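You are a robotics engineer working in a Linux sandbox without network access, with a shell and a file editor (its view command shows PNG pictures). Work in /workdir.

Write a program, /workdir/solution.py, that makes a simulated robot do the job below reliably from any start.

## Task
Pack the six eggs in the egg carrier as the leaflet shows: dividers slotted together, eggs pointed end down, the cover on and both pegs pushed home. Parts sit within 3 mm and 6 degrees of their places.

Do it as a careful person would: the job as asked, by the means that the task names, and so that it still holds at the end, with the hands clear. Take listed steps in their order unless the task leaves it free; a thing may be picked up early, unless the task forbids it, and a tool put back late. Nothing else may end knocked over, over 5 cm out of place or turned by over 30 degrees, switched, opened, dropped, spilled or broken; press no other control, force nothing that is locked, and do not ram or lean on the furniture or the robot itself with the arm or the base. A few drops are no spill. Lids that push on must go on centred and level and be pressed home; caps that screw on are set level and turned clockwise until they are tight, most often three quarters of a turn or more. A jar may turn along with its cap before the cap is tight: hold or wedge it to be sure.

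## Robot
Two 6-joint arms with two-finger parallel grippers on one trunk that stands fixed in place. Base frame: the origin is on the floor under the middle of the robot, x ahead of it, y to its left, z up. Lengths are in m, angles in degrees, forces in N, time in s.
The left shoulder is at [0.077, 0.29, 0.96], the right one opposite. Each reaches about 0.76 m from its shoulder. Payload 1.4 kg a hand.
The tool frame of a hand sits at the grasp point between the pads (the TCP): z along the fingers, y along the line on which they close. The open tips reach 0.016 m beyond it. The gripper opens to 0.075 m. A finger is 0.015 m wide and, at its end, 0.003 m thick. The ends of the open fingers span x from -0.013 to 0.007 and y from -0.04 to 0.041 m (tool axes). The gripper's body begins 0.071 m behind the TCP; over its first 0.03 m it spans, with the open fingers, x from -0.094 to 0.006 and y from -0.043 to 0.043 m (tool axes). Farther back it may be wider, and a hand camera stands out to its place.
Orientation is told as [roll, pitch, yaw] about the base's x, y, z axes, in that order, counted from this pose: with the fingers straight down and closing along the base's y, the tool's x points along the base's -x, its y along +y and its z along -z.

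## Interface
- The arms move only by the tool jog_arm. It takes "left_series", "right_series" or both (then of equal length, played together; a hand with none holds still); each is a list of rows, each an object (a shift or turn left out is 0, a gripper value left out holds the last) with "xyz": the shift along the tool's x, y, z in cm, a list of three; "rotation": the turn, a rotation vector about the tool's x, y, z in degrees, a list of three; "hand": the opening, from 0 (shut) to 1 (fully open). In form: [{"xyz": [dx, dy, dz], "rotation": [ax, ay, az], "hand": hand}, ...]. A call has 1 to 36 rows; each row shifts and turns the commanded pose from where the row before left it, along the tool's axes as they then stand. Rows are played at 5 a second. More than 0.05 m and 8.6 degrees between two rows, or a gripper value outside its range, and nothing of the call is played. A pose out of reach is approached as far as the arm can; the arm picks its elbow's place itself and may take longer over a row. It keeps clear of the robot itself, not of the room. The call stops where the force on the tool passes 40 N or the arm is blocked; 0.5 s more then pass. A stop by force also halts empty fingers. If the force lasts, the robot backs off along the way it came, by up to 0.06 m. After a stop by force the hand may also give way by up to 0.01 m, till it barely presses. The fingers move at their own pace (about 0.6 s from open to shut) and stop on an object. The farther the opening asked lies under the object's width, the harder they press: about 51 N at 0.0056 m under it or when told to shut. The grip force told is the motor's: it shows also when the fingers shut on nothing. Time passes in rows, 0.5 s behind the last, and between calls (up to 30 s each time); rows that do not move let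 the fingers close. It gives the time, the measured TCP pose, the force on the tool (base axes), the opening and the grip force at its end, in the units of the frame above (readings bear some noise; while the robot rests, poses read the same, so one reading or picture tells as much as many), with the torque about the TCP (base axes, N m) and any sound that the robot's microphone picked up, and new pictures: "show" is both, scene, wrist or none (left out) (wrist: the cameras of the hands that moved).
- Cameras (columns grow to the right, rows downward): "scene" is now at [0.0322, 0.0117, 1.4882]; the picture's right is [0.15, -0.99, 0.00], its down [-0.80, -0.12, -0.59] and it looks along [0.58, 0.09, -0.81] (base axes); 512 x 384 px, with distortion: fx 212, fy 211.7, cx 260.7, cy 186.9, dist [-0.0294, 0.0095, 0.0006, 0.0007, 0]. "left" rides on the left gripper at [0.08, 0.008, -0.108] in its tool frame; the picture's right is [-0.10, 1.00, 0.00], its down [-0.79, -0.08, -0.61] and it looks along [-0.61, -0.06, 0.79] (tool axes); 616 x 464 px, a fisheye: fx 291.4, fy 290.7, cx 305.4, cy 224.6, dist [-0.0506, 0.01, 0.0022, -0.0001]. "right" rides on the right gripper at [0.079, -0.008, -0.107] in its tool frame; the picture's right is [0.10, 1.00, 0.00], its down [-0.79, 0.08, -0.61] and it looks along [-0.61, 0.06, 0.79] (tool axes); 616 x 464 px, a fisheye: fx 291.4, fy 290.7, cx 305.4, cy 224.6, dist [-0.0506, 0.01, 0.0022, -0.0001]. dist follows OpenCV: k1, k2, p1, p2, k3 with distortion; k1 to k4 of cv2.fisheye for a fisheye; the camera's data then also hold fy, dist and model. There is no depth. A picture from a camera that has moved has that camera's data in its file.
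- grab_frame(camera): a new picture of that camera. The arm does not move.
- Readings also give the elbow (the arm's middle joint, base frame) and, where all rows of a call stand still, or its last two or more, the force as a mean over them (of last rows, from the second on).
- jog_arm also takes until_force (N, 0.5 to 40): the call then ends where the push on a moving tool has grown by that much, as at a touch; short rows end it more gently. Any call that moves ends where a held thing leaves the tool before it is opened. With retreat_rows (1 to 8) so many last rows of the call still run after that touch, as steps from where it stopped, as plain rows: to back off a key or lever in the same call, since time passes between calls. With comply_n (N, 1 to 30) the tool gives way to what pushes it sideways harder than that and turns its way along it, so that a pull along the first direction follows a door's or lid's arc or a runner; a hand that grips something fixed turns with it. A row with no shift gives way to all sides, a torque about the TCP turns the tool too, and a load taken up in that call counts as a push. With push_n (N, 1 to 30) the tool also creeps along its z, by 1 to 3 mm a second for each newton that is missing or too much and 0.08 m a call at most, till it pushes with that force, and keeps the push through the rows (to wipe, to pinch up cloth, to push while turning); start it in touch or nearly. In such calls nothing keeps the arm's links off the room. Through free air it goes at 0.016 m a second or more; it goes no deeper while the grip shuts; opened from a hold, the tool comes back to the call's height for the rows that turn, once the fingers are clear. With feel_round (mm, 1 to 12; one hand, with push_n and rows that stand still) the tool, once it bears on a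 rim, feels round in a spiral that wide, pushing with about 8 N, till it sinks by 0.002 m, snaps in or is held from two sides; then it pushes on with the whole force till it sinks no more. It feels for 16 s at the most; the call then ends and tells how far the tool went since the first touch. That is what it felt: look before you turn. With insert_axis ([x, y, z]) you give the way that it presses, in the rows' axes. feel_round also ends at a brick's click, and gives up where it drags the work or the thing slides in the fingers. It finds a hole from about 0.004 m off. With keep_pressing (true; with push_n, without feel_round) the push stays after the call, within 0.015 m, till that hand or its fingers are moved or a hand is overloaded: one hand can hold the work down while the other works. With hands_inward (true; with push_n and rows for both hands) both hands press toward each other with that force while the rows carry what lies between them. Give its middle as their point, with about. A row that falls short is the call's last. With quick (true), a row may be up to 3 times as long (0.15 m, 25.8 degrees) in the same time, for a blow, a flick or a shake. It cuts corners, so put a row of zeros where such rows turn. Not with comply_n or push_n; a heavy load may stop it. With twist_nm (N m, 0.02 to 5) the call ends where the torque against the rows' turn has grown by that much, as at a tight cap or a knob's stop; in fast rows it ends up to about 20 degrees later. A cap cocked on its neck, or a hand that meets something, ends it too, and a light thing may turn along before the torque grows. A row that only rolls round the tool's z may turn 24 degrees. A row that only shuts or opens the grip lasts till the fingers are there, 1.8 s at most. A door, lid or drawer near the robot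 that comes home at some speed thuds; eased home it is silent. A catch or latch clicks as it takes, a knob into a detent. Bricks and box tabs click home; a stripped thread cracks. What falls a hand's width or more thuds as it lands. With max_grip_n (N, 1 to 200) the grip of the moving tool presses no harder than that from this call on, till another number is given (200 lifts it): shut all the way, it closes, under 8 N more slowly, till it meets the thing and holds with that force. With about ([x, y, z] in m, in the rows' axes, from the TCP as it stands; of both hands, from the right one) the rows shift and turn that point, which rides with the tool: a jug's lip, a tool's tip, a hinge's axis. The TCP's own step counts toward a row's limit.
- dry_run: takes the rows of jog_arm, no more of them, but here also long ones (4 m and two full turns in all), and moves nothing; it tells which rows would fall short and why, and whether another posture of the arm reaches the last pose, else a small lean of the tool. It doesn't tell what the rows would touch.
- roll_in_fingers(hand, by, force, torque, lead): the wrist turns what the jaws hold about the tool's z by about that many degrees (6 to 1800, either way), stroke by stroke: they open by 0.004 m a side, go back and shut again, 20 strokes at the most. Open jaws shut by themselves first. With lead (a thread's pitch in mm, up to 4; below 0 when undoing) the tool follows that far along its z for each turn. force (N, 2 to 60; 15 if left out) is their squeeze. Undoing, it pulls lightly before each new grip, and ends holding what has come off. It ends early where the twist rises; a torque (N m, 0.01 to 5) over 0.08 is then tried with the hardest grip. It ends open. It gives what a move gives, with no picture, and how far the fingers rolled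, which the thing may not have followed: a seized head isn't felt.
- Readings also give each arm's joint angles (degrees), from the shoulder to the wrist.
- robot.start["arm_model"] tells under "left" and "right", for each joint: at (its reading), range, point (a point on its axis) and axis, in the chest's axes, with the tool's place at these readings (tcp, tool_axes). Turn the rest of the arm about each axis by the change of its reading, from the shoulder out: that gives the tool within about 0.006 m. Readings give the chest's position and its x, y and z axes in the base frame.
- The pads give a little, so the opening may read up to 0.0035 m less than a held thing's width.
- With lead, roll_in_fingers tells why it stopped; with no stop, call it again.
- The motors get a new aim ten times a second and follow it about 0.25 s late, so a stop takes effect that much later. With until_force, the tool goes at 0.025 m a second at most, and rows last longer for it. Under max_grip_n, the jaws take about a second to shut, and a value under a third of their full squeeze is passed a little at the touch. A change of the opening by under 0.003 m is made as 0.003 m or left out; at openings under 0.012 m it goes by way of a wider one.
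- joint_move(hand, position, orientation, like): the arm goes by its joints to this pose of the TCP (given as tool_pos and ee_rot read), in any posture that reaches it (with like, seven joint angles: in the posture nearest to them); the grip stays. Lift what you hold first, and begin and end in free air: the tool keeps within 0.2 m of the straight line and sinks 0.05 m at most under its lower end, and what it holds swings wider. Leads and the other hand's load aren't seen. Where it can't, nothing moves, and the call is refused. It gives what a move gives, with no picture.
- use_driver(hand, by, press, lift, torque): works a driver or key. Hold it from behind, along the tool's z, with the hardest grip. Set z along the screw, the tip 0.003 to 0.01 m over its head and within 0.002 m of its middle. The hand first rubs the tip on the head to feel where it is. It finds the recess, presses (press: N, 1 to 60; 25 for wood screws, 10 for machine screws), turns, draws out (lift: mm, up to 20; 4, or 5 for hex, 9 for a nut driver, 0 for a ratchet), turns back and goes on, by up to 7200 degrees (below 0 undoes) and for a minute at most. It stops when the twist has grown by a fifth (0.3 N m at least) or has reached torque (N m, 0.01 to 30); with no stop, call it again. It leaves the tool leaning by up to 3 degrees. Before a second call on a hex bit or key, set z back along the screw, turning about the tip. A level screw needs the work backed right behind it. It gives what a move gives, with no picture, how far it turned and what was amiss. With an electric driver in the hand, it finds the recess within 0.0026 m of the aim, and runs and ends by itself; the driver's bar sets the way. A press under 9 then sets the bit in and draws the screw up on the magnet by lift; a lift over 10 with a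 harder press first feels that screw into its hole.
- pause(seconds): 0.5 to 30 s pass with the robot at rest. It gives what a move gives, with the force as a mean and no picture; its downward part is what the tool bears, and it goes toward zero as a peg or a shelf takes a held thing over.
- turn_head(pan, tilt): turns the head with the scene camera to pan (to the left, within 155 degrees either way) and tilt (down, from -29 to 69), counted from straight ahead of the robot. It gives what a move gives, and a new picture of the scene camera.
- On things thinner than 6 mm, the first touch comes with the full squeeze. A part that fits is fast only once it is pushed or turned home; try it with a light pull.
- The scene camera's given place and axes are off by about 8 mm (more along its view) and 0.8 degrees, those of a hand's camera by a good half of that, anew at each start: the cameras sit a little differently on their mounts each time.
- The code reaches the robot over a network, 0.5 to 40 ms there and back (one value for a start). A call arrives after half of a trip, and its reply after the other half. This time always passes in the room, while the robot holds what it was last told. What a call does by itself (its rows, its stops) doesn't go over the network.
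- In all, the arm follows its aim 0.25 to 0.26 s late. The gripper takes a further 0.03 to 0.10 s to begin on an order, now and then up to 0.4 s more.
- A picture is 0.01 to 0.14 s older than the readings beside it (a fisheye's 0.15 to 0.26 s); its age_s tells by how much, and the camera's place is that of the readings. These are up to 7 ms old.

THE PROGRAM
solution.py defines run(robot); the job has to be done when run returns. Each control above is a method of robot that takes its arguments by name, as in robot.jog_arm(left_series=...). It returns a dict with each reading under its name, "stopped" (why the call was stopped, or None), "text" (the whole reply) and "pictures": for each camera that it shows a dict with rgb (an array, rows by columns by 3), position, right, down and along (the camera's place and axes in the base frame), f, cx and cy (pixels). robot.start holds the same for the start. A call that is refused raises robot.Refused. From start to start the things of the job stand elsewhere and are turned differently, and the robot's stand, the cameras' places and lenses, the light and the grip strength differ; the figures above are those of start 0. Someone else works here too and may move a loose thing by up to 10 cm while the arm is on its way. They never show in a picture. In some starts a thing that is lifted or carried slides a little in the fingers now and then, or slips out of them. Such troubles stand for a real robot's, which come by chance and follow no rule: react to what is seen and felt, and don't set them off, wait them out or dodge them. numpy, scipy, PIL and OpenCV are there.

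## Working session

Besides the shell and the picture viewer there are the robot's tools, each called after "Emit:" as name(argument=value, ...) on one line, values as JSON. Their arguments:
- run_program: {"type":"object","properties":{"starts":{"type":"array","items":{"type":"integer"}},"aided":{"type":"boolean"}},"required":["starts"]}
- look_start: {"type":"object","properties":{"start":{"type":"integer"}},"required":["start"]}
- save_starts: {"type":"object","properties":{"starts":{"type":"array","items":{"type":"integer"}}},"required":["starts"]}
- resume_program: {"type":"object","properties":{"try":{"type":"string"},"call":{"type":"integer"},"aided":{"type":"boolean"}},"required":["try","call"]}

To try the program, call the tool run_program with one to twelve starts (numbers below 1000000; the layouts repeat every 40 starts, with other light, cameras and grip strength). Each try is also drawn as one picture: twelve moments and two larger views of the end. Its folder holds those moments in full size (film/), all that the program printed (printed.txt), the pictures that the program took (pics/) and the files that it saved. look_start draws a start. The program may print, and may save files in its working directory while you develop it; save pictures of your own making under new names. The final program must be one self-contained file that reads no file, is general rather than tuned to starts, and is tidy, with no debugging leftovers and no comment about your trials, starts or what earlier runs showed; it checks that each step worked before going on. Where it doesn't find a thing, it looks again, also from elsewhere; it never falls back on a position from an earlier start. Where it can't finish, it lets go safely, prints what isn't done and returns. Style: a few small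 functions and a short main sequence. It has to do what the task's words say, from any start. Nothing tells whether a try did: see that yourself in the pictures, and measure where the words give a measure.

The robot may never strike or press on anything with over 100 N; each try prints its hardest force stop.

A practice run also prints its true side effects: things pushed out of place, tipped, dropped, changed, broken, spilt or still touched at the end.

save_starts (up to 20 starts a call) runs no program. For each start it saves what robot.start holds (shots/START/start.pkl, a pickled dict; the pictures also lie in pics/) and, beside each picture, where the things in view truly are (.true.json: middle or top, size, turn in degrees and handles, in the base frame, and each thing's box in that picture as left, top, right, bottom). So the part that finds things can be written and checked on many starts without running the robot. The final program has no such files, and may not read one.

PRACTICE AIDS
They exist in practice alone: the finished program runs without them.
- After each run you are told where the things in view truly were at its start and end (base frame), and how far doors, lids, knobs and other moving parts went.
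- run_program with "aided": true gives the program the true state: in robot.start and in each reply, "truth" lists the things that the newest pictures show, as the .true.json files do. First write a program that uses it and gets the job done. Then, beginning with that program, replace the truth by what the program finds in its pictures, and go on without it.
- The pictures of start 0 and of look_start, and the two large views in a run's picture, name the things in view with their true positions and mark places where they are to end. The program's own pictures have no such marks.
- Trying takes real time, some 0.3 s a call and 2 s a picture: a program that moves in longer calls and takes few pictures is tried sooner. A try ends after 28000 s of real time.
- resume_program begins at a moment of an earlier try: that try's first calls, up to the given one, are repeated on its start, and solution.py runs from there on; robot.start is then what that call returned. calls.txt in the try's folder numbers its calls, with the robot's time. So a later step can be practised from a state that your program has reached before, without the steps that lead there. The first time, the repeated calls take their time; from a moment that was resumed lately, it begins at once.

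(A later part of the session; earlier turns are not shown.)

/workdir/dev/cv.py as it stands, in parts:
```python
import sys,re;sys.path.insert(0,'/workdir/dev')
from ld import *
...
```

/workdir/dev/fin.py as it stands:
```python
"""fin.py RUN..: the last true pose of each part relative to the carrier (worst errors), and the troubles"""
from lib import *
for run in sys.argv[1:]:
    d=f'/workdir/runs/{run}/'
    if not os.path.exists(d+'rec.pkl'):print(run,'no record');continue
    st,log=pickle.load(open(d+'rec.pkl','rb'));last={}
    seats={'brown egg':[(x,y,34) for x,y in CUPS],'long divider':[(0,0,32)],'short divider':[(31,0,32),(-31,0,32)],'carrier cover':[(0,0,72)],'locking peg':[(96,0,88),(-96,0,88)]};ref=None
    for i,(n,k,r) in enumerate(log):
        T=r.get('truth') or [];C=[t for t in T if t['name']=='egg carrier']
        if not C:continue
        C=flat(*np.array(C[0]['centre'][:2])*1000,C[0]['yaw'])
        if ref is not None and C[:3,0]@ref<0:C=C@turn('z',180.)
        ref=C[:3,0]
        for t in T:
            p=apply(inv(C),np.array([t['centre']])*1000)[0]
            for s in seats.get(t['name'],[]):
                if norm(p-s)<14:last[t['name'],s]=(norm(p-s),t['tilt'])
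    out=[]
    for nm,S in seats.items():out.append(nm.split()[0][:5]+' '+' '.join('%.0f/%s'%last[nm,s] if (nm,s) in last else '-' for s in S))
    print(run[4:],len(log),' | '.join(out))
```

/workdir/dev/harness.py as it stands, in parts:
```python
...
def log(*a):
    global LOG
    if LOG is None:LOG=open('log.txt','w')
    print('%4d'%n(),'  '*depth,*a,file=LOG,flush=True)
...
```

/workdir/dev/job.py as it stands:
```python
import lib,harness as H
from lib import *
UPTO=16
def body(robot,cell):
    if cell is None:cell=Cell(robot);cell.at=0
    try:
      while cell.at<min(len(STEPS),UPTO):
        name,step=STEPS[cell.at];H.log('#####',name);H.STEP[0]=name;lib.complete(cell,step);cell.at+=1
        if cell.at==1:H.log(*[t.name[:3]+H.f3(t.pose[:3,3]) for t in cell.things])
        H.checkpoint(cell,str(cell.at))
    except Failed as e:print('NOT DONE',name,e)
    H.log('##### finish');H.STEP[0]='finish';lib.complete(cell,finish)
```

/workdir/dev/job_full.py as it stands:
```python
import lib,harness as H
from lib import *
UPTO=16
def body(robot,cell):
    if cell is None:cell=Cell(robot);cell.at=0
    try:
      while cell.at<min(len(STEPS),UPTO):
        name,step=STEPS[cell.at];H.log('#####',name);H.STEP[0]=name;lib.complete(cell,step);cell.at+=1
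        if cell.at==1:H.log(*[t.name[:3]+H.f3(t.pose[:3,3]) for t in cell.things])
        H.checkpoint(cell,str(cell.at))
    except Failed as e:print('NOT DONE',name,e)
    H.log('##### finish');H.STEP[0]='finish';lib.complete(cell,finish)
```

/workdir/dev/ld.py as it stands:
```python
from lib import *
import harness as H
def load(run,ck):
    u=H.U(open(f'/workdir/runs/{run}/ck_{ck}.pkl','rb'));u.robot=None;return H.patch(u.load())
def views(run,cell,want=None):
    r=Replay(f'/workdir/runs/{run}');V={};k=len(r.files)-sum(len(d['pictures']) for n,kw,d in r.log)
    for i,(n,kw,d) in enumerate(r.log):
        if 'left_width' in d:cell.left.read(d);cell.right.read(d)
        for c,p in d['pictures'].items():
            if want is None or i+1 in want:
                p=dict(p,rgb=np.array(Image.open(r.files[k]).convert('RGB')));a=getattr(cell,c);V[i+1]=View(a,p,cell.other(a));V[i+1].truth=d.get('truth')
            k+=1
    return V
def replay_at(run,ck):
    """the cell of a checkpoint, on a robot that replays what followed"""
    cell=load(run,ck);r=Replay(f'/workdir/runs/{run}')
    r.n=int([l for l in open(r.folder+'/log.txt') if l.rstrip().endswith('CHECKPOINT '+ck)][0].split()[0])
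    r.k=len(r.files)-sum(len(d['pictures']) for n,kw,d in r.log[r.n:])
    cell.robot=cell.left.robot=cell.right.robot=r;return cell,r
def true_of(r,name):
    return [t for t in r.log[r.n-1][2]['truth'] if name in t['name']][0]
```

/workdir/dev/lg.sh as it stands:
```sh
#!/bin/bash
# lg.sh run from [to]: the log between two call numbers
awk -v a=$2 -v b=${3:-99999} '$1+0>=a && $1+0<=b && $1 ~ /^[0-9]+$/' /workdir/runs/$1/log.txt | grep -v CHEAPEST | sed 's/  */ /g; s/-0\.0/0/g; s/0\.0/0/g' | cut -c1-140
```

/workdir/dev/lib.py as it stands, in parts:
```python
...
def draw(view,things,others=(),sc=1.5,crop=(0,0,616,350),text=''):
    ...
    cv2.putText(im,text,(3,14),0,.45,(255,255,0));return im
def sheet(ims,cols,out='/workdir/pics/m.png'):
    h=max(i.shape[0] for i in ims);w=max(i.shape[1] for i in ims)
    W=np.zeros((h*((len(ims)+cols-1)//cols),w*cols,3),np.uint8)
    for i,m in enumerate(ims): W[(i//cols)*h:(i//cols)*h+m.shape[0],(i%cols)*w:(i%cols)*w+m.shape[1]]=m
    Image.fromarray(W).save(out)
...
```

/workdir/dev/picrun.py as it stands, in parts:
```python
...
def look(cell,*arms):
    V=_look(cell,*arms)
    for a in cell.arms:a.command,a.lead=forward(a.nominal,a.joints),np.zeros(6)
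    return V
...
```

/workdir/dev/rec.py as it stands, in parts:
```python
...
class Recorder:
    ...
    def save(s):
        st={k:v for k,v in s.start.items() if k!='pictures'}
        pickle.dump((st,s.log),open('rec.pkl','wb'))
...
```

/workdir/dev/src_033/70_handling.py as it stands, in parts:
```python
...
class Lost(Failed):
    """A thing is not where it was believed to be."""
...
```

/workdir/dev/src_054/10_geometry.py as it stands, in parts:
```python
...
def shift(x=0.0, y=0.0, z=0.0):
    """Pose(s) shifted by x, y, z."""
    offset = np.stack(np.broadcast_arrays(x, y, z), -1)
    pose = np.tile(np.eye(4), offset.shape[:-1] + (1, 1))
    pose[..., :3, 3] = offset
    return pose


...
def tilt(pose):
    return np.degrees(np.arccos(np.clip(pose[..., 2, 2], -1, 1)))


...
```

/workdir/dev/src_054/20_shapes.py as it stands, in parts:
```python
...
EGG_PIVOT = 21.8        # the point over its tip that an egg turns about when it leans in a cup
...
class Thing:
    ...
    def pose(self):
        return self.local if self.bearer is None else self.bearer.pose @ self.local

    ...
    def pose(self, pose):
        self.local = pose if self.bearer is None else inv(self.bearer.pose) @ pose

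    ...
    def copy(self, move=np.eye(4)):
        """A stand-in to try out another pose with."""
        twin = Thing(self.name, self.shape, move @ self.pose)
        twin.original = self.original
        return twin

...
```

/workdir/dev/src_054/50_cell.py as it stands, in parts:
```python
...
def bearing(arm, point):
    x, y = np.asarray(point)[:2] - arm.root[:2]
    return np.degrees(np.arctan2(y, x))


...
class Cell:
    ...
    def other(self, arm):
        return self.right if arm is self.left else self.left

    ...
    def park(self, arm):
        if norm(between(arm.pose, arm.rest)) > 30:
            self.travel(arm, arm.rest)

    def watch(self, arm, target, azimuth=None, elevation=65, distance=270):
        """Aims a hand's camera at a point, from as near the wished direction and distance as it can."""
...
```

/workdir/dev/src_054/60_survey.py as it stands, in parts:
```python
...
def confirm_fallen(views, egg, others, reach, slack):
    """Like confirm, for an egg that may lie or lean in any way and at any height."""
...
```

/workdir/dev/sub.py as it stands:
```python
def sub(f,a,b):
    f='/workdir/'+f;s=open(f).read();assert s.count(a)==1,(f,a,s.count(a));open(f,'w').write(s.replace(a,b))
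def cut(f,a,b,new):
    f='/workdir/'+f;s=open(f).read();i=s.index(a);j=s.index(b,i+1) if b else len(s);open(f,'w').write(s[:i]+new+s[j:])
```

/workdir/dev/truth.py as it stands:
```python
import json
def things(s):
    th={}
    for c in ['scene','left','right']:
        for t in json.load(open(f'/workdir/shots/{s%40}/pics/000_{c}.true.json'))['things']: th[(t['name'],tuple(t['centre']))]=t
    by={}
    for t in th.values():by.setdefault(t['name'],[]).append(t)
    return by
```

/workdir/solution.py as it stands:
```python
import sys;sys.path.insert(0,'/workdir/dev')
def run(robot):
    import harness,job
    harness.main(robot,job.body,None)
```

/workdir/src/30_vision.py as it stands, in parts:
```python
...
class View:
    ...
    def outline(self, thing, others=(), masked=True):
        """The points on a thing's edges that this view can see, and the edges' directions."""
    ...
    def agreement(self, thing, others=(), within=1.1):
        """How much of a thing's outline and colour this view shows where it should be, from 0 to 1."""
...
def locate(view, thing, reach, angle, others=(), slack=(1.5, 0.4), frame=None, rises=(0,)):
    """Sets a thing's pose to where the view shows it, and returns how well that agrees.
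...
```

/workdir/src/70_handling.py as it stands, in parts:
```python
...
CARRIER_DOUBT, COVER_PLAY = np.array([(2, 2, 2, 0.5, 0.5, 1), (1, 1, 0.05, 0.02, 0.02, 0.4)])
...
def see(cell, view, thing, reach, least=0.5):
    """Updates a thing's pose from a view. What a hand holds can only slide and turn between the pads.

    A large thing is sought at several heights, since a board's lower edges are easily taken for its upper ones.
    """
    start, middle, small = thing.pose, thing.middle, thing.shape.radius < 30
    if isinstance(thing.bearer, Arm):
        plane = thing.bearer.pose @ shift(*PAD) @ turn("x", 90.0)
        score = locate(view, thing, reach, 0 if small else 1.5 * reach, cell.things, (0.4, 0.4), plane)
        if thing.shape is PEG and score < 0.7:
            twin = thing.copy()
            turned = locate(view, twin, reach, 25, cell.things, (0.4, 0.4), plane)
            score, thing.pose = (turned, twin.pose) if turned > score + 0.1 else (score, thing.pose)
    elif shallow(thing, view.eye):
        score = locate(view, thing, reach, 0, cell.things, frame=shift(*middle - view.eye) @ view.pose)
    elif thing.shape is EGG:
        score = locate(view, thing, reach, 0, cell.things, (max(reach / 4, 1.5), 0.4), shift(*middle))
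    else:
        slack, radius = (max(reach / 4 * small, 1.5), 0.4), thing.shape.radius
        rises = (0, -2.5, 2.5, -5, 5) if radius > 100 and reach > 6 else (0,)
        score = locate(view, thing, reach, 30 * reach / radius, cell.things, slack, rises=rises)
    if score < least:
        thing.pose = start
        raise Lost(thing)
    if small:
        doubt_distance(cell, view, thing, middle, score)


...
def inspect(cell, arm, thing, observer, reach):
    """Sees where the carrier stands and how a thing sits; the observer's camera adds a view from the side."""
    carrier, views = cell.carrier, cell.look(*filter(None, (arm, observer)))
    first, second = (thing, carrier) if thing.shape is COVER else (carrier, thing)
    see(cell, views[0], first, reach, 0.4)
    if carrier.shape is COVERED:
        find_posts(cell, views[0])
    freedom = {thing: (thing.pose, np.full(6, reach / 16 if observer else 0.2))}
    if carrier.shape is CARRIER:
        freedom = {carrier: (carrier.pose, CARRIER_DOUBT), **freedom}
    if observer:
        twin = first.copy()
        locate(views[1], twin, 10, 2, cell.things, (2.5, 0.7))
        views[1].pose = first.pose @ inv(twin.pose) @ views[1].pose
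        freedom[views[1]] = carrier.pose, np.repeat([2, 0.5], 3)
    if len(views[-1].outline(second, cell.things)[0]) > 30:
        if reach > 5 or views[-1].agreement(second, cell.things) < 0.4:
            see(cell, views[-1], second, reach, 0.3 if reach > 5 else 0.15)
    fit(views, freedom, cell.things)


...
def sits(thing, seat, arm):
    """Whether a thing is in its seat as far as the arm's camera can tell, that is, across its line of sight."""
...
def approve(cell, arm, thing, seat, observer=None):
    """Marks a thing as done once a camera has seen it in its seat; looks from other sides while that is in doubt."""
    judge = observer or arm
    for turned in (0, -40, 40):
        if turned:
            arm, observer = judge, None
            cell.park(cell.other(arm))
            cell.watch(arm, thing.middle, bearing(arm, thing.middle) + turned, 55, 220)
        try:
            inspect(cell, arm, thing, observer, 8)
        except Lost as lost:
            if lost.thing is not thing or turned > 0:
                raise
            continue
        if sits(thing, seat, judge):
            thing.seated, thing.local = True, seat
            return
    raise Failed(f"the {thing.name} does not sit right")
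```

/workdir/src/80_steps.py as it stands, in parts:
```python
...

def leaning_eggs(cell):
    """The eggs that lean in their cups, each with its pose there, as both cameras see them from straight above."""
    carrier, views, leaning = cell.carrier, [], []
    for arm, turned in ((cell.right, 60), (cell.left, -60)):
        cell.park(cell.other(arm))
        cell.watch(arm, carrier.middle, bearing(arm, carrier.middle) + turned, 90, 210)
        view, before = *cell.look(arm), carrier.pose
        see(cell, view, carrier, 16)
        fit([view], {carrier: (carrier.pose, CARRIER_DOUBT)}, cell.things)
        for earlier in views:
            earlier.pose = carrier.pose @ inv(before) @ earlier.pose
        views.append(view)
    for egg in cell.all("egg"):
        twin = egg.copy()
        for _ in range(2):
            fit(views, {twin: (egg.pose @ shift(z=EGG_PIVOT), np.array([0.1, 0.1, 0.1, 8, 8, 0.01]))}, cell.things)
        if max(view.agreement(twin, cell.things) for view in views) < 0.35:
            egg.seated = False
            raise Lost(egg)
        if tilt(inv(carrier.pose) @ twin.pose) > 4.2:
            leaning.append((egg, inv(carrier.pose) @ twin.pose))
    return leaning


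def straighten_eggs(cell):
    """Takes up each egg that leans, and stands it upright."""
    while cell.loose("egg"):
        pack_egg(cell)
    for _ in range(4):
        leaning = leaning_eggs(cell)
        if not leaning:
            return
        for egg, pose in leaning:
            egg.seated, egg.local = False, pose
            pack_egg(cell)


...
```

```bash
cd /workdir; cat dev/rec.py; cat > dev/le.py <<'E'
import sys,glob;sys.path.insert(0,'/workdir/dev')
from ld import *
import lib
for run in sys.argv[1:]:
    try:cell,r=replay_at(run,'11')
    except Exception as e:print(run,e);continue
    carrier,views=cell.carrier,[]
    try:
      for arm, turned in ((cell.right, 60), (cell.left, -60)):
        cell.park(cell.other(arm))
        cell.watch(arm, carrier.middle, bearing(arm, carrier.middle) + turned, 90, 210)
        view, before = *cell.look(arm), carrier.pose
        see(cell, view, carrier, 16)
        fit([view], {carrier: (carrier.pose, CARRIER_DOUBT)}, cell.things)
        for earlier in views:
            earlier.pose = carrier.pose @ inv(before) @ earlier.pose
        views.append(view)
    except Exception as e:print(run,'X',e);continue
    out=[]
    for egg in cell.all("egg"):
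        twin = egg.copy()
        for _ in range(2):
            fit(views, {twin: (egg.pose @ shift(z=EGG_PIVOT), np.array([0.1, 0.1, 0.1, 8, 8, 0.01]))}, cell.things)
        out.append('%.2f %.2f t%.0f'%(*[v.agreement(twin,cell.things) for v in views],tilt(inv(carrier.pose) @ twin.pose)))
    print(run,' | '.join(out),flush=True)
E
python3 dev/le.py $(ls runs | grep -E '^05[16]_')
```

```text
"""Recording / replaying robot for development."""
import pickle,os,glob,json,numpy as np
from PIL import Image
class Recorder:
    def __init__(s,robot):
        s.robot=robot;s.start=robot.start;s.Refused=robot.Refused;s.log=[]
    def __getattr__(s,name):
        def call(**kw):
            r=getattr(s.robot,name)(**kw)
            d={k:v for k,v in r.items() if k not in('pictures','text')}
            d['pictures']={c:{k:v for k,v in p.items() if k!='rgb'} for c,p in (r.get('pictures') or {}).items()}
            s.log.append((name,kw,d));return r
        return call
    def save(s):
        st={k:v for k,v in s.start.items() if k!='pictures'}
        pickle.dump((st,s.log),open('rec.pkl','wb'))
class Ended(BaseException):pass
class Replay:
    class Refused(Exception):pass
    def __init__(s,folder):
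        s.folder=folder;s.start,s.log=pickle.load(open(folder+'/rec.pkl','rb'));s.n=0
        s.files=sorted(f for f in glob.glob(folder+'/pics/*.png') if not os.path.basename(f).startswith('000'))
        s.files.sort(key=lambda f:int(os.path.basename(f).split('_')[0]));s.k=0
    def __getattr__(s,name):
        def call(**kw):
            if s.n>=len(s.log):raise Ended('log ended')
            n,k,d=s.log[s.n]
            if n!=name or set(k)!=set(kw):raise Ended(f'diverged at {s.n}: {n} {list(k)} vs {name} {list(kw)}')
            s.n+=1;d=dict(d);d['pictures']={c:dict(p) for c,p in d['pictures'].items()}
            for c,p in d['pictures'].items():
                p['rgb']=np.array(Image.open(s.files[s.k]).convert('RGB'));s.k+=1
            return d
        return call
051_start45 0.70 0.83 t1 | 0.87 0.90 t1 | 0.86 0.84 t1 | 0.88 0.64 t2 | 0.89 0.73 t1 | 0.90 0.79 t1
051_start66 0.84 0.92 t1 | 0.83 0.77 t0 | 0.75 0.87 t1 | 0.84 0.92 t0 | 0.79 0.89 t1 | 0.71 0.86 t1
051_start69 0.82 0.85 t1 | 0.84 0.90 t1 | 0.88 0.80 t0 | 0.84 0.89 t2 | 0.82 0.76 t3 | 0.75 0.83 t0
051_start71 0.72 0.88 t2 | 0.83 0.87 t1 | 0.90 0.90 t1 | 0.84 0.94 t1 | 0.78 0.90 t1 | 0.89 0.85 t1
051_start72 0.81 0.88 t1 | 0.84 0.89 t1 | 0.82 0.76 t0 | 0.87 0.87 t0 | 0.90 0.88 t0 | 0.81 0.90 t2
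051_start73 0.90 0.82 t1 | 0.84 0.86 t1 | 0.75 0.92 t0 | 0.74 0.96 t2 | 0.89 0.93 t0 | 0.91 0.89 t2
051_start74 0.90 0.85 t0 | 0.79 0.91 t1 | 0.79 0.93 t0 | 0.92 0.93 t1 | 0.83 0.84 t0 | 0.88 0.89 t1
051_start75 0.80 0.91 t1 | 0.73 0.91 t0 | 0.84 0.85 t1 | 0.95 0.88 t0 | 0.63 0.87 t2 | 0.80 0.87 t0
051_start76 0.79 0.81 t2 | 0.67 0.81 t1 | 0.80 0.82 t1 | 0.82 0.65 t2 | 0.67 0.87 t1 | 0.76 0.80 t1
051_start77 0.83 0.85 t0 | 0.85 0.92 t1 | 0.78 0.78 t1 | 0.69 0.80 t2 | 0.85 0.84 t1 | 0.72 0.89 t8
051_start78 0.84 0.91 t11 | 0.83 0.92 t3 | 0.82 0.72 t1 | 0.82 0.87 t1 | 0.80 0.65 t2 | 0.87 0.80 t1
051_start79 0.90 0.91 t1 | 0.90 0.89 t0 | 0.88 0.90 t1 | 0.77 0.90 t2 | 0.94 0.92 t1 | 0.89 0.91 t1
056_start103 0.84 0.90 t1 | 0.77 0.91 t0 | 0.86 0.83 t2 | 0.84 0.89 t1 | 0.89 0.88 t2 | 0.81 0.89 t1
056_start104 0.77 0.74 t1 | 0.86 0.89 t2 | 0.93 0.87 t1 | 0.85 0.88 t1 | 0.84 0.77 t1 | 0.74 0.88 t1
056_start105 0.60 0.65 t6 | 0.86 0.87 t1 | 0.82 0.88 t1 | 0.89 0.85 t1 | 0.85 0.84 t2 | 0.93 0.88 t1
056_start106 0.86 0.80 t1 | 0.70 0.90 t1 | 0.77 0.92 t0 | 0.70 0.86 t2 | 0.77 0.86 t0 | 0.76 0.91 t0
056_start107 0.80 0.74 t3 | 0.83 0.75 t0 | 0.86 0.91 t2 | 0.89 0.88 t0 | 0.86 0.88 t2 | 0.86 0.87 t0
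056_start108 0.82 0.92 t1 | 0.89 0.93 t2 | 0.86 0.88 t1 | 0.88 0.80 t1 | 0.82 0.78 t2 | 0.89 0.80 t1
056_start110 0.85 0.89 t0 | 0.82 0.87 t1 | 0.88 0.82 t2 | 0.95 0.88 t0 | 0.92 0.83 t1 | 0.88 0.85 t0
056_start111 0.82 0.86 t2 | 0.87 0.93 t0 | 0.87 0.78 t0 | 0.82 0.83 t1 | 0.88 0.85 t0 | 0.80 0.70 t1
056_start112 0.81 0.86 t3 | 0.78 0.86 t1 | 0.92 0.86 t1 | 0.87 0.84 t1 | 0.90 0.84 t0 | 0.80 0.88 t2
056_start113 0.88 0.76 t1 | 0.85 0.89 t2 | 0.86 0.81 t2 | 0.71 0.90 t1 | 0.82 0.94 t1 | 0.75 0.89 t3
056_start114 0.81 0.85 t1 | 0.80 0.88 t0 | 0.90 0.83 t1 | 0.84 0.87 t1 | 0.93 0.93 t3 | 0.92 0.84 t2
056_start136 0.87 0.69 t1 | 0.79 0.87 t2 | 0.86 0.89 t1 | 0.94 0.86 t1 | 0.94 0.90 t0 | 0.85 0.84 t1
```

```bash
cd /workdir; cat > dev/le2.py <<'E'
import sys,glob,time;sys.path.insert(0,'/workdir/dev')
from ld import *
import lib
for run in sys.argv[1:]:
    cell,r=replay_at(run,'11')
    carrier,views=cell.carrier,[]
    for arm, turned in ((cell.right, 60), (cell.left, -60)):
        cell.park(cell.other(arm))
        cell.watch(arm, carrier.middle, bearing(arm, carrier.middle) + turned, 90, 210)
        view, before = *cell.look(arm), carrier.pose
        see(cell, view, carrier, 16)
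        fit([view], {carrier: (carrier.pose, CARRIER_DOUBT)}, cell.things)
        for earlier in views:
            earlier.pose = carrier.pose @ inv(before) @ earlier.pose
        views.append(view)
    out=[]
    for egg in cell.all("egg"):
        twin = egg.copy()
        for _ in range(2):
            fit(views, {twin: (egg.pose @ shift(z=EGG_PIVOT), np.array([0.1, 0.1, 0.1, 8, 8, 0.01]))}, cell.things)
        a=[v.agreement(twin,cell.things) for v in views]
        if max(a)<0.84:
            t2=egg.copy();t0=time.time();s=confirm_fallen(views,t2,cell.things,7,(1,0.1))
            T=[t for t in (r.log[r.n-1][2].get('truth') or []) if 'brown' in t['name']];t=min(T,key=lambda t:norm(np.array(t['centre'])*1000-egg.middle)) if T else {}
            print(run,'%.2f %.2f t%.0f'%(*a,tilt(inv(carrier.pose) @ twin.pose)),'fallen %.2f tilt %.0f to %.0f'%(s,tilt(t2.pose),np.degrees(np.arctan2(t2.pose[1,2],t2.pose[0,2]))),(t2.middle-egg.middle).round(1),t.get('tilt'),t.get('yaw'),'%.0fs'%(time.time()-t0),flush=True)
            if '105' in run:Image.fromarray(np.hstack([draw(v,[t2],cell.things,sc=1.5) for v in views])).save('/workdir/pics/m.png')
E
python3 dev/le2.py 056_start105 056_start104 056_start107 051_start76 051_start77 051_start66 056_start111; cat dev/sub.py; sed -n 1,60p src/20_shapes.py | grep -n "class Thing" ; grep -n "class Thing" -A62 src/*.py | cut -d- -f3- | head -80
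```

```text
056_start105 0.60 0.65 t6 fallen 0.85 tilt 89 to 57 [-1.3 -1.6 -0.1] 94 138.0 4s
056_start104 0.77 0.74 t1 fallen 0.79 tilt 6 to 10 [-0.2  0.  -0.2] 2 -112.0 5s
056_start104 0.84 0.77 t1 fallen 0.87 tilt 6 to 65 [-0.6 -0.2 -1.8] 1 -15.0 4s
056_start107 0.80 0.74 t3 fallen 0.79 tilt 1 to -6 [0.4 0.2 0.1] 3 -142.0 4s
056_start107 0.83 0.75 t0 fallen 0.80 tilt 2 to -46 [-0.  -0.1  0.8] 0 -134.0 5s
051_start76 0.79 0.81 t2 fallen 0.82 tilt 1 to -154 [-0.2 -0.5  0.2] 3 -53.0 3s
051_start76 0.67 0.81 t1 fallen 0.76 tilt 4 to -94 [-0.2 -0.1  1.8] 0 67.0 3s
051_start76 0.80 0.82 t1 fallen 0.84 tilt 4 to 16 [-0.3  0.   0. ] 0 22.0 3s
051_start76 0.82 0.65 t2 fallen 0.77 tilt 5 to -41 [-0.  -0.3  0.4] 0 11.0 4s
051_start76 0.76 0.80 t1 fallen 0.79 tilt 3 to -130 [ 0.4  0.1 -0.2] 1 -59.0 4s
051_start77 0.78 0.78 t1 fallen 0.85 tilt 3 to 15 [-0.3 -0.3 -1.6] 1 -98.0 4s
051_start77 0.69 0.80 t2 fallen 0.79 tilt 5 to -17 [-0.1 -0.2  0. ] 1 -90.0 4s
051_start66 0.83 0.77 t0 fallen 0.88 tilt 4 to 114 [-0.5 -0.3 -3.4] 0 12.0 4s
056_start111 0.82 0.83 t1 fallen 0.82 tilt 4 to -5 [-0.2  0.1 -0.4] 1 40.0 3s
056_start111 0.80 0.70 t1 fallen 0.76 tilt 34 to 114 [ 0.4 -1.3  1.4] 0 -122.0 3s
def sub(f,a,b):
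    f='/workdir/'+f;s=open(f).read();assert s.count(a)==1,(f,a,s.count(a));open(f,'w').write(s.replace(a,b))
def cut(f,a,b,new):
    f='/workdir/'+f;s=open(f).read();i=s.index(a);j=s.index(b,i+1) if b else len(s);open(f,'w').write(s[:i]+new+s[j:])
src/20_shapes.py:183:class Thing:
    """A part. It stands on the table, or moves with its bearer: a hand or another part."""

    def __init__(self, name, shape, pose, bearer=None):
        self.name, self.shape, self.bearer, self.local = name, shape, bearer, pose
        self.original, self.seated, self.origin = self, False, None

    @property
    def pose(self):
        return self.local if self.bearer is None else self.bearer.pose @ self.local

    @pose.setter
    def pose(self, pose):
        self.local = pose if self.bearer is None else inv(self.bearer.pose) @ pose

    def ride(self, bearer):
        pose, self.bearer = self.pose, bearer
        self.pose = pose

    def copy(self, move=np.eye(4)):
        """A stand-in to try out another pose with."""
        twin = Thing(self.name, self.shape, move @ self.pose)
        twin.original = self.original
        return twin

    @property
    def middle(self):
        return apply(self.pose, self.shape.middle[None])[0]

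    def distance(self, points):
        """How far each point is from the part."""
        local = apply(inv(self.pose), points)[..., None, :]
        outside = np.maximum(self.shape.boxes[:, 0] - local, local - self.shape.boxes[:, 1])
        return (norm(np.maximum(outside, 0), axis=-1) + np.minimum(outside.max(-1), 0)).min(-1) - self.shape.rounding

    def hides(self, points, eye):
        """Which points cannot be seen from the eye for this part."""
        local, eye = apply(inv(self.pose), points)[:, None], apply(inv(self.pose), eye[None])
        grow = 0.95 * self.shape.rounding - 0.2
        near = (self.shape.boxes[:, 0] - grow - local) / (eye - local + 1e-9)
        far = (self.shape.boxes[:, 1] + grow - local) / (eye - local + 1e-9)
        enter, leave = np.minimum(near, far).max(2), np.maximum(near, far).min(2)
        return ((enter < leave) & (leave > 0) & (enter < 1)).any(1)
```

```bash
cd /workdir; cp -r src dev/src_056; cat > /tmp/e.py <<'E'
import sys;sys.path.insert(0,'/workdir/dev')
from sub import *
sub('src/70_handling.py','''        score = locate(view, thing, reach, 0, cell.things, (max(reach / 4, 1.5), 0.4), shift(*middle))
''','''        score = locate(view, thing, reach, 0, cell.things, (max(reach / 4, 1.5), 0.4), shift(*middle))
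        score *= norm(thing.middle - middle) < 18
''')
sub('src/70_handling.py','''    A large thing is sought at several heights, since a board's lower edges are easily taken for its upper ones.
''','''    An egg that is found far from where it was may have fallen over, and counts as lost.
    A large thing is sought at several heights, since a board's lower edges are easily taken for its upper ones.
''')
sub('src/70_handling.py','''    """Sees where the carrier stands and how a thing sits; the observer's camera adds a view from the side."""
''','''    """Sees where the carrier stands and how a thing sits; the observer's camera adds a view from the side.

    Returns whether both were in sight.
    """
''')
sub('src/70_handling.py','''    if len(views[-1].outline(second, cell.things)[0]) > 30:
        if reach > 5 or views[-1].agreement(second, cell.things) < 0.4:
            see(cell, views[-1], second, reach, 0.3 if reach > 5 else 0.15)
    fit(views, freedom, cell.things)
''','''    in_sight = len(views[-1].outline(second, cell.things)[0]) > 30
    if in_sight and (reach > 5 or views[-1].agreement(second, cell.things) < 0.4):
        see(cell, views[-1], second, reach, 0.3 if reach > 5 else 0.15)
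    fit(views, freedom, cell.things)
    return in_sight
''')
sub('src/70_handling.py','''            inspect(cell, arm, thing, observer, 8)
        except Lost as lost:
            if lost.thing is not thing or turned > 0:
                raise
            continue
        if sits(thing, seat, judge):
            thing.seated, thing.local = True, seat
            return
''','''            if (inspect(cell, arm, thing, observer, 8) or turned > 0) and sits(thing, seat, judge):
                thing.seated, thing.local = True, seat
                return
        except Lost as lost:
            if lost.thing is not thing or turned > 0:
                raise
''')
cut('src/80_steps.py','def leaning_eggs','def straighten_eggs','''def pose_in_carrier(cell, views, egg):
    """How an egg rests in the carrier: standing in its cup, unless lying in some way fits the views much better."""
    standing, fallen = egg.copy(), egg.copy()
    for _ in range(2):
        fit(views, {standing: (egg.pose @ shift(z=EGG_PIVOT), np.array([0.1, 0.1, 0.1, 8, 8, 0.01]))}, cell.things)
    scores = [view.agreement(standing, cell.things) for view in views]
    if max(scores) < 0.8 and confirm_fallen(views, fallen, cell.things, 7, (1.0, 0.1)) > max(*scores, 0.45) + 0.1:
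        return inv(cell.carrier.pose) @ (fallen if tilt(fallen.pose) > 15 else standing).pose
    if max(scores) < 0.35:
        egg.seated = False
        raise Lost(egg)
    return inv(cell.carrier.pose) @ standing.pose


def leaning_eggs(cell):
    """The eggs that lean in their cups, each with its pose there, as both cameras see them from straight above."""
    carrier, views = cell.carrier, []
    for arm, turned in ((cell.right, 60), (cell.left, -60)):
        cell.park(cell.other(arm))
        cell.watch(arm, carrier.middle, bearing(arm, carrier.middle) + turned, 90, 210)
        view, before = *cell.look(arm), carrier.pose
        see(cell, view, carrier, 16)
        fit([view], {carrier: (carrier.pose, CARRIER_DOUBT)}, cell.things)
        for earlier in views:
            earlier.pose = carrier.pose @ inv(before) @ earlier.pose
        views.append(view)
    poses = [(egg, pose_in_carrier(cell, views, egg)) for egg in cell.all("egg")]
    return [(egg, pose) for egg, pose in poses if tilt(pose) > 4.2]


''')
E
python3 /tmp/e.py; dev/mk.sh 056_start105 11; grep -h "inspect" runs/056_start*/printed.txt; dev/lg.sh 056_start104 500 600
```

```text
resume call 1021
550 egg 1 of 6 / inspect : the egg is not where it was
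552 egg 1 of 6 / inspect : the egg is not where it was
937 egg 5 of 6 / inspect : the egg is not where it was
 510 carry l 26 calls err [-0.3 0.4 -0.4 0 -0.2 0.2] lo [-2.0 -2.7 -1.4] hi [2.7 2.4 2.4]
 512 see l carrier 0.89 moved [-0.4 -0.4 0 0.2 -0.3 -0.1]
 512 see l egg 0.82 moved [0.8 -1.0 -1.2 0 0 0]
 512 => egg [62.3 -31.6 52.3] ypr [-59.8 0.1 -0.2] grip [11.5 0.1 42.8] F [0.5 0.8 -1.3]
 518 slide l 6 calls way [-0.6 -0.5 -13.3] err [0.1 -0.1 -0.3 0.1 0 -0.1] lead [0.1 -2.9 -1.3]
 520 see l carrier 0.87 moved [-0.4 -0.3 -0.5 0 0.1 0]
 520 => egg [62.4 -31.3 39.3] ypr [-60 -0.2 0.1] grip [11.5 0.1 42.9] F [-0.8 0.9 0.3]
 532 slide l 12 calls way [-0.3 -0.4 -21.3] err [-0.1 0.2 0.2 0 0.1 0.2] lead [1.5 -3.2 2.0]
 534 see l carrier 0.83 moved [0.5 1.1 0.6 -0.1 -0.1 0.1]
 534 => egg [61.0 -30.6 17.5] ypr [-60 0.2 0.2] grip [11.5 0.1 42.9] F [0 0.1 0.2]
 537 slide l 3 calls way [0.1 1.1 -11.5] err [0.1 -0.1 0.5 0 0 0.1] lead [0 -1.8 -1.9]
 539 see l carrier 0.84 moved [0.1 0.2 -0.2 0 0 0.1]
 539 => egg [61.3 -31.0 6.8] ypr [-60 -0.1 -0.1] grip [11.5 0.1 42.9] F [0 -0.1 0.8]
 548 slide l 7 calls way [0 0 45.0] err [-0.4 -0.4 0.4 0.1 0.2 -0.1] lead [-0.1 -2.3 1.2]
 548 APPROVE egg
 550 see l carrier 0.88 moved [0 -0.5 -0.2 0.2 0.1 -0.1]
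 550 see l egg 0.29 moved [-1.7 1.2 0.5 0 0 0]
 550 FAILED in inspect : the egg is not where it was
 551 travel l [359.9 101.2 878.4] q [-32. 17. 108. 40. -13. -37.]
 553 see l carrier 0.92 moved [-0.3 -0.9 -0.4 0 0 -0.3]
 553 see l egg 0.84 moved [-0.1 -0.4 -1.0 -0.1 0 0]
 553 => egg [61.5 -31.2 6.0] ypr [-60 0 -0.2] F [1.4 0 0]
 553 CHECKPOINT 6
 553 ##### egg 2 of 6
 553 APPROACH egg
 554 travel l [260 420 990] q [ 30. -9. 109. 70. -6. -29.]
 555 travel r [392.5 -211.6 834.2] q [ 12. 19. 117. 33. 19. 55.]
 557 see r egg 0.71 moved [1.1 1.0 -0.3 0.1 0.1 -0.3]
 564 slide r 7 calls way [1.7 4.8 -29.9] err [-1.0 0.6 -0.8 0.1 0.2 -0.1] lead [-2.6 0.6 -2.2]
 566 see r egg 0.74 moved [0.4 0.7 -0.8 0 0.1 0]
 577 slide r 11 calls way [2.7 4.2 -21.3] err [0.9 0.8 0.4 0.2 -0.1 0.2] lead [-2.2 -0.6 -0.3]
 579 see r egg 0.89 moved [0.1 -1.8 0.4 0 0 0]
 586 slide r 7 calls way [-0.8 -2.4 -0.1] err [-0.3 0.2 0.4 0.1 0.1 0.2] lead [0.1 -1.8 2.2]
 588 see r egg 0.88 moved [0 -0.3 0.1 0 -0.1 0]
 590 shut r 42.2
 593 slide r 3 calls way [0 0 18.0] err [-0.2 -0.1 -0.6 -0.1 0.1 -0.1] lead [0.9 -0.2 3.9]
 593 PUT
```

```bash
cd /workdir; sed 's/UPTO=16/UPTO=12/' dev/job_full.py > dev/job.py; cat solution.py
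```

```text
import sys;sys.path.insert(0,'/workdir/dev')
def run(robot):
    import harness,job
    harness.main(robot,job.body,'/workdir/runs/056_start105/ck_11.pkl')
```

Emit:
resume_program(try="056_start105", call=1021, aided=true)

```text
start 105: the program ran to its end; ended at 1396 s after 300 calls; force stops 0; side effects: none; picture: runs/057_start105/film.png
truly, at the start (base frame, m): egg carrier middle [0.396, 0.04, 0.791], turned 5.0 degrees; long divider middle [0.46, 0.34, 0.76], turned -90.0 degrees; short divider middle [0.51, 0.34, 0.76], turned -90.0 degrees; short divider middle [0.56, 0.34, 0.76], turned -90.0 degrees; brown egg middle [0.297, -0.175, 0.774], turned -90.0 degrees; brown egg middle [0.427, -0.164, 0.768], turned 164.0 degrees; brown egg middle [0.297, -0.25, 0.774], turned -90.0 degrees; brown egg middle [0.372, -0.25, 0.774], turned -90.0 degrees; brown egg middle [0.297, -0.325, 0.774], turned -90.0 degrees; brown egg middle [0.372, -0.325, 0.774], turned -90.0 degrees; carrier cover middle [0.327, 0.312, 0.768], turned -102.0 degrees; locking peg middle [0.488, -0.225, 0.75], turned -7.0 degrees; locking peg middle [0.488, -0.409, 0.75], turned -18.0 degrees
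truly, at the end (base frame, m): egg carrier middle [0.338, -0.001, 0.791], turned -89.0 degrees; long divider middle [0.339, 0.0, 0.772], turned 91.0 degrees; short divider middle [0.339, -0.031, 0.772], turned -178.0 degrees; short divider middle [0.338, 0.031, 0.772], turned 1.0 degrees; brown egg middle [0.368, 0.062, 0.774], turned -54.0 degrees; brown egg middle [0.371, -0.061, 0.774], turned -178.0 degrees; brown egg middle [0.306, 0.061, 0.774], turned -134.0 degrees; brown egg middle [0.37, 0.0, 0.774], turned -111.0 degrees; brown egg middle [0.307, -0.001, 0.774], turned 38.0 degrees; brown egg middle [0.309, -0.063, 0.774], turned -66.0 degrees; carrier cover middle [0.327, 0.312, 0.768], turned -102.0 degrees; locking peg middle [0.488, -0.225, 0.75], turned -7.0 degrees; locking peg middle [0.488, -0.409, 0.75], turned -18.0 degrees
7 leaning [88.2]
7 turn egg 88
104 turn egg 81
cpu 67
```

```bash
cd /workdir; dev/lg.sh 057_start105 0 300 | grep -v "slide\|travel" | cut -c1-130 | head -70; python3 dev/fin.py 057_start105
```

```text
 0 ##### standing the eggs upright
 3 see r carrier 0.77 moved [-1.3 0.3 0.6 0 0.2 0.2]
 7 see l carrier 0.77 moved [0.1 -0.6 0.3 -0.3 -0.1 -0.2]
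 7 FALLEN 0.84 [368.6 -62.6 776.5] tilt 88 to 57 true [0.369, 064, 0.776] 94 138.0
 7 LEANING [np.float64(88.2)]
 7 TURN_EGG 88
 7 APPROACH egg
 10 see l egg 0.83 moved [0.4 1.6 3.2 0.1 0 0.3]
 13 see l egg 0.86 moved [0.4 -3.4 -2.6 -0.1 -0.2 0.4]
 22 see l egg 0.81 moved [-2.0 -2.0 0.1 0 0 -0.1]
 35 see l egg 0.85 moved [-0.3 0 0.4 0 0 0]
 44 see l egg 0.89 moved [-0.1 -0.2 0.1 0 0 0]
 46 shut l 42.4
 49 PUT_BACK
 71 carry l 22 calls err [-1.1 0.1 -4.7 0.4 0.3 -0.1] lo [-1.7 -1.2 -4.4] hi [1.7 1.1 4.4]
 104 FALLEN 0.94 [297.4 -175.2 773.9] tilt 81 to 134 true [0.298, -0.176, 0.775] 86 -132.0
 104 TURN_EGG 81
 104 APPROACH egg
 107 see r egg 0.86 moved [-1.1 -0.8 0.8 0.4 0 -1.1]
 116 see r egg 0.86 moved [-0.1 -0.6 0 0 0 -0.2]
 123 see r egg 0.76 moved [0.1 0.1 0.1 0 0 -0.1]
 125 shut r 42.0
 128 PUT_BACK
 155 carry r 27 calls err [-1.0 -0.5 -1.1 -0.2 0.3 -0.1] lo [-0.9 -1.1 -1.1] hi [1.2 1.6 2.0]
 187 FALLEN 0.91 [372.8 -329.6 772.8] tilt 8 to -52 true [0.373, -0.326, 0.774] 11 82.0
 187 APPROACH egg
 190 see r egg 0.85 moved [-0.2 0.6 0.2 -0.9 -0.7 -1.0]
 198 see r egg 0.81 moved [0.1 0.2 -0.1 -0.1 0 0]
 206 see r egg 0.82 moved [-0.1 -0.3 -0.1 -0.1 0.1 0]
 208 shut r 42.1
 211 PUT
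 238 carry r 27 calls err [0.6 1.8 0 0.1 0 0.2] lo [-2.7 -1.5 -2.5] hi [1.9 1.7 3.3]
 240 see r carrier 0.83 moved [1.1 1.6 -1.2 0.2 0 0.1]
 240 see r egg 0.84 moved [0.1 0 0.1 0 0 0]
 240 => egg [61.6 30.1 55.3] ypr [-172.4 0.3 0.1] grip [11.3 0.1 39.2] F [-0.2 0.6 -2.0]
 253 see r carrier 0.75 moved [0.8 -1.1 -0.1 0 0 -0.2]
 253 => egg [60.7 30.7 39.0] ypr [-172.2 0.1 0.1] grip [11.3 0.1 39.2] F [0.7 0.6 -1.0]
 267 see r carrier 0.63 moved [0.1 -0.1 0.1 0.1 -0.1 -0.1]
 267 => egg [61.9 31.3 17.2] ypr [-172.4 0.1 0.1] grip [11.3 0.1 39.2] F [0.6 1.0 -1.2]
 278 see r carrier 0.65 moved [0 -0.1 -0.3 0.1 -0.1 0]
 278 => egg [61.4 31.1 6.3] ypr [-172.7 -0.1 0.1] grip [11.3 0.1 39.2] F [-1.6 -0.2 0.4]
 287 APPROVE egg
 289 see r carrier 0.78 moved [-1.0 1.1 0 -0.3 0.2 0.3]
 289 => egg [61.2 31.5 6.2] ypr [-172.7 -0.3 0.3] F [0.4 -0.4 -1.5]
 292 see r carrier 0.69 moved [-0.1 -0.6 0.6 0.1 0.1 0]
 292 see r egg 0.91 moved [0.9 -0.2 -0.6 -0.1 0 0]
 292 => egg [61.5 32.3 5.7] ypr [-172.7 -0.1 0.3] F [-0.4 0.2 -0.2]
 295 see r carrier 0.79 moved [-1.0 -0.3 0.8 0.1 -0.1 0]
 299 see l carrier 0.81 moved [0.1 -0.4 0.1 -0.3 0 0]
 299 LEANING []
 299 CHECKPOINT 12
 299 ##### finish
start105 300 brown 1/0 0/1 1/1 1/1 1/2 2/4 | long 1/0 | short 1/0 1/0 | carri - | locki - -
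```

```bash
cd /workdir; dev/lg.sh 056_start107 1085 1300 | cut -c1-135
```

```text
1086 slide l 6 calls way [0 0 25.0] err [-1.1 -1.4 -0.1 -0.1 -0.1 -0.1] lead [5.4 1.5 5.9]
1086 PUT
1087 carry l 1 calls err [-0.6 -2.4 -6.3 -0.7 0.3 0]
1088 travel r [237.3 -169.2 1005.7] q [ 14. -42. 134. 49. 37. 30.]
1091 see l cover 0.71 moved [-0.2 7.2 0.1 -0.3 0.1 -0.6]
1091 see r carrier 0.81 moved [1.2 -26.1 -0.7 -1.0 -0.2 -1.0]
1091 => cover [-33.4 -2.0 120.9] ypr [0.1 -0.4 -0.8] grip [6.1 -0.1 52.2] F [-0.7 1.6 -1.6]
1106 slide l 15 calls way [1.1 -33.9 -10.4] err [0.4 0.6 -1.7 0.2 0.2 0] lead [1.1 3.8 8.0]
1109 see l cover 0.77 moved [0.1 -0.3 0 -0.1 0.1 0.1]
1109 see r carrier 0.58 moved [-1.2 10.4 -1.9 0.4 1.0 1.0]
1109 => cover [8.7 -1.4 109.0] ypr [-1.3 -1.2 1.4] grip [5.8 0 52.2] F [1.5 -2.7 -1.1]
1113 slide l 3 calls way [3.6 11.1 3.7] err [0.3 -1.5 -4.0 -0.4 0 0.3] lead [1.2 5.2 8.3]
1116 see l cover 0.75 moved [0 0.2 -0.1 0.1 0.1 0]
1116 see r carrier 0.83 moved [0.1 1.9 2.2 -1.1 -0.6 -0.5]
1116 => cover [5.0 1.6 103.2] ypr [0.8 1.1 -0.7] grip [6.1 0 52.3] F [1.2 -2.1 -1.8]
1125 slide l 9 calls way [-2.2 4.8 6.9] err [0.5 -0.6 -0.9 -0.1 -0.1 0.2] lead [1.3 3.0 6.8]
1128 see l cover 0.76 moved [0 -0.4 0 -0.1 0.1 0]
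1128 => cover [1.6 -2.0 114.2] ypr [0.5 0 0.7] grip [5.7 0.1 52.2] F [0.5 -2.4 -1.2]
1130 slide l 1 calls way [1.4 2.0 -0.3] err [-1.7 -2.1 -5.9 0 0.1 0.2] lead [1.1 1.4 3.8]
1133 see l cover 0.76 moved [0 0.2 -0.1 0 0.2 0]
1133 see r carrier 0.86 moved [0.2 1.2 2.9 0.1 -0.5 0.5]
1133 => cover [4.3 0.1 100] ypr [-0.1 -0.1 -0.7] grip [5.9 0.1 52.4] F [-1.9 1.2 -2.7]
1142 slide l 9 calls way [-0.6 5.6 9.9] err [0.1 0.5 -1.1 -0.1 0 0] lead [2.4 3.2 8.0]
1145 see l cover 0.78 moved [0.1 -0.4 0.2 -0.1 0 0]
1145 see r carrier 0.85 moved [3.6 -2.8 -0.6 0.4 -0.7 0.9]
1145 => cover [-6.3 -1.3 109.3] ypr [-0.8 -1.0 -0.8] grip [5.6 0.1 52.3] F [1.1 -2.2 -1.5]
1148 slide l 2 calls way [1.8 -4.7 5.8] err [-0.3 -1.6 -3.1 -0.3 -0.1 0] lead [1.2 1.5 5.5]
1151 see l cover 0.83 moved [-0.2 8.8 -0.3 0.1 0 0]
1151 see r carrier 0.80 moved [-1.7 1.3 -1.7 -1.0 0.2 -1.6]
1151 => cover [-5.5 1.1 108.0] ypr [1.7 1.2 0.5] grip [14.6 0.2 52.5] F [-0.4 2.1 -2.6]
1159 slide l 8 calls way [-1.2 -6.9 2.5] err [-0.6 -0.5 -2.4 0.1 0.1 0] lead [1.5 2.1 8.0]
1162 see l cover 0.83 moved [0 2.9 0 -0.2 0 0]
1162 => cover [-3.6 -0.8 106.9] ypr [-0.8 -0.8 -0.1] grip [17.7 0.3 52.4] F [0.7 -1.3 -1.2]
1165 slide l 2 calls way [1.6 -5.0 7.8] err [0 -1.0 -2.1 -0.2 0.4 -0.1] lead [-0.6 1.4 5.6]
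1168 see l cover 0.83 moved [0 8.3 -0.2 -0.1 0 0]
1168 see r carrier 0.81 moved [-1.9 8.4 0.1 -0.3 0.2 -0.6]
1168 => cover [2.4 1.2 107.5] ypr [0.3 -0.3 -0.2] grip [26.3 0.3 52.5] F [-1.5 2.4 -2.1]
1176 slide l 8 calls way [-1.4 4.8 2.3] err [-0.6 0.7 -1.2 0.2 0.2 0.1] lead [1.3 2.8 5.7]
1179 see l cover 0.84 moved [0 -0.4 0 0 -0.1 0]
1179 => cover [-3.6 -1.2 108.4] ypr [-0.3 0.2 -0.1] grip [26.0 0.4 52.5] F [-1.0 1.8 -1.7]
1190 slide l 11 calls way [0.8 -1.1 -24.3] err [-0.1 0.2 -0.5 0 -0.1 0] lead [2.4 2.4 8.0]
1193 see l cover 0.84 moved [0 -0.8 -0.1 -0.1 0 0]
1193 => cover [-3.8 -1.2 83.5] ypr [-0.1 -0.2 -0.1] grip [25.3 0.4 52.6] F [-0.5 1.4 -2.3]
1197 slide l 4 calls way [1.2 -1.5 -6.6] err [0 0.2 0.7 0.2 0.2 0.1] lead [2.5 2.2 4.8]
1200 see l cover 0.85 moved [0 -0.1 0 0 0 0]
1200 => cover [-3.9 -0.3 78.1] ypr [0 0.2 -0.3] grip [25.2 0.4 52.7] F [-0.9 2.5 -1.6]
1209 slide l 9 calls way [-0.1 -1.2 -10] err [-0.3 0.4 7.7 0.2 -0.1 0] lead [1.8 0 -8.0]
1212 see l cover 0.84 moved [-0.1 0.3 0.2 0.2 0.1 0]
1212 => cover [-4.0 0.1 77.4] ypr [0 0.4 -0.1] grip [25.6 0.3 52.5] F [-1.6 2.7 5.6]
1214 slide l 1 calls way [-0.3 -0.6 -1.8] err [-0.6 0.4 1.2 0.1 -0.2 -0.1] lead [0.4 -0.3 -0.8]
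1216 slide l 2 calls way [0.6 -0.3 5.8] err [0.1 -1.3 -4.8 0 0.5 0] lead [0.4 0.4 3.8]
1223 slide l 7 calls way [0.1 1.6 30.8] err [-0.5 -1.6 2.1 -0.3 0.1 0] lead [1.7 3.6 8.3]
1223 FAILED in put : the cover does not go into its place
1223 RECOVER
1224 shut l 17.5
1224 PUT
1226 carry l 2 calls err [0 -3.3 -5.8 -0.3 0.3 0]
1227 travel r [233.6 -184.0 1004.4] q [ 10. -45. 135. 51. 38. 32.]
1230 see l cover 0.83 moved [0 0.3 0.1 0.2 0 0]
1230 see r carrier 0.83 moved [-1.6 2.8 1.2 -0.2 0.2 -0.5]
1230 => cover [5.4 1.8 117.6] ypr [0.8 0.1 0.3] grip [26.1 0.4 52.3] F [-1.5 2.0 -3.1]
1239 slide l 9 calls way [-2.0 5.4 -7.6] err [0.6 -1.0 1.6 -0.3 -0.2 0.1] lead [2.0 2.9 7.0]
1242 see l cover 0.86 moved [0 0 0 -0.1 0.1 0]
1242 see r carrier 0.82 moved [2.5 3.3 -0.3 0 -0.1 0.3]
1242 => cover [3.6 -0.8 111.5] ypr [-0.3 -0.4 0] grip [26.2 0.4 52.3] F [0 0.6 -1.9]
1251 slide l 9 calls way [0.6 2.8 -27.7] err [0.2 0.1 -0.1 0 0 0.1] lead [1.9 2.1 8.0]
1254 see l cover 0.84 moved [0 -0.7 -0.1 -0.1 0 0]
1254 => cover [-1.2 0.2 84.8] ypr [0 -0.2 0.2] grip [25.6 0.4 52.4] F [-1.4 1.4 -1.3]
1262 slide l 8 calls way [-0.1 -1.5 -7.9] err [0 0.1 0.5 0 0 0] lead [1.4 1.7 0.8]
1265 see l cover 0.84 moved [0.1 -3.7 0.1 0.4 0 0]
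1265 => cover [-1.5 -0.3 78.6] ypr [0.1 0.4 -0.2] grip [22.0 0.4 52.3] F [2.2 -2.3 0.8]
1274 slide l 9 calls way [0 -1.2 -10.5] err [-0.3 0.3 9.5 0.2 0 0.1] lead [1.8 -2.2 -8.0]
1277 see l cover 0.84 moved [-0.1 -5.6 0.2 0 0.1 0]
1277 => cover [7.2 -0.2 78.2] ypr [0.8 1.3 -0.3] grip [16.4 0.2 52.2] F [-1.2 2.4 5.4]
1280 slide l 2 calls way [0.2 7.9 -2.2] err [0.3 -4.5 2.5 -0.9 -1.0 0.1] lead [-0.8 5.0 -2.5]
1282 slide l 2 calls way [-0.2 4.7 4.5] err [-2.3 1.6 -4.6 0.3 0.7 -0.3] lead [0.8 4.6 1.9]
1289 slide l 7 calls way [2.5 -0.8 30.6] err [-0.9 -0.2 0.6 -0.1 0.2 0] lead [2.3 1.8 9.1]
1292 see l cover 0.83 moved [-0.1 12.3 0.1 1.5 -0.1 0.6]
1292 see r carrier 0.84 moved [-1.0 6.2 1.2 0.5 0.3 0.4]
1292 => cover [-7.6 0.2 109.0] ypr [0.2 0.6 0.4] grip [28.7 0.2 51.6] F [-0.8 1.6 -2.4]
```

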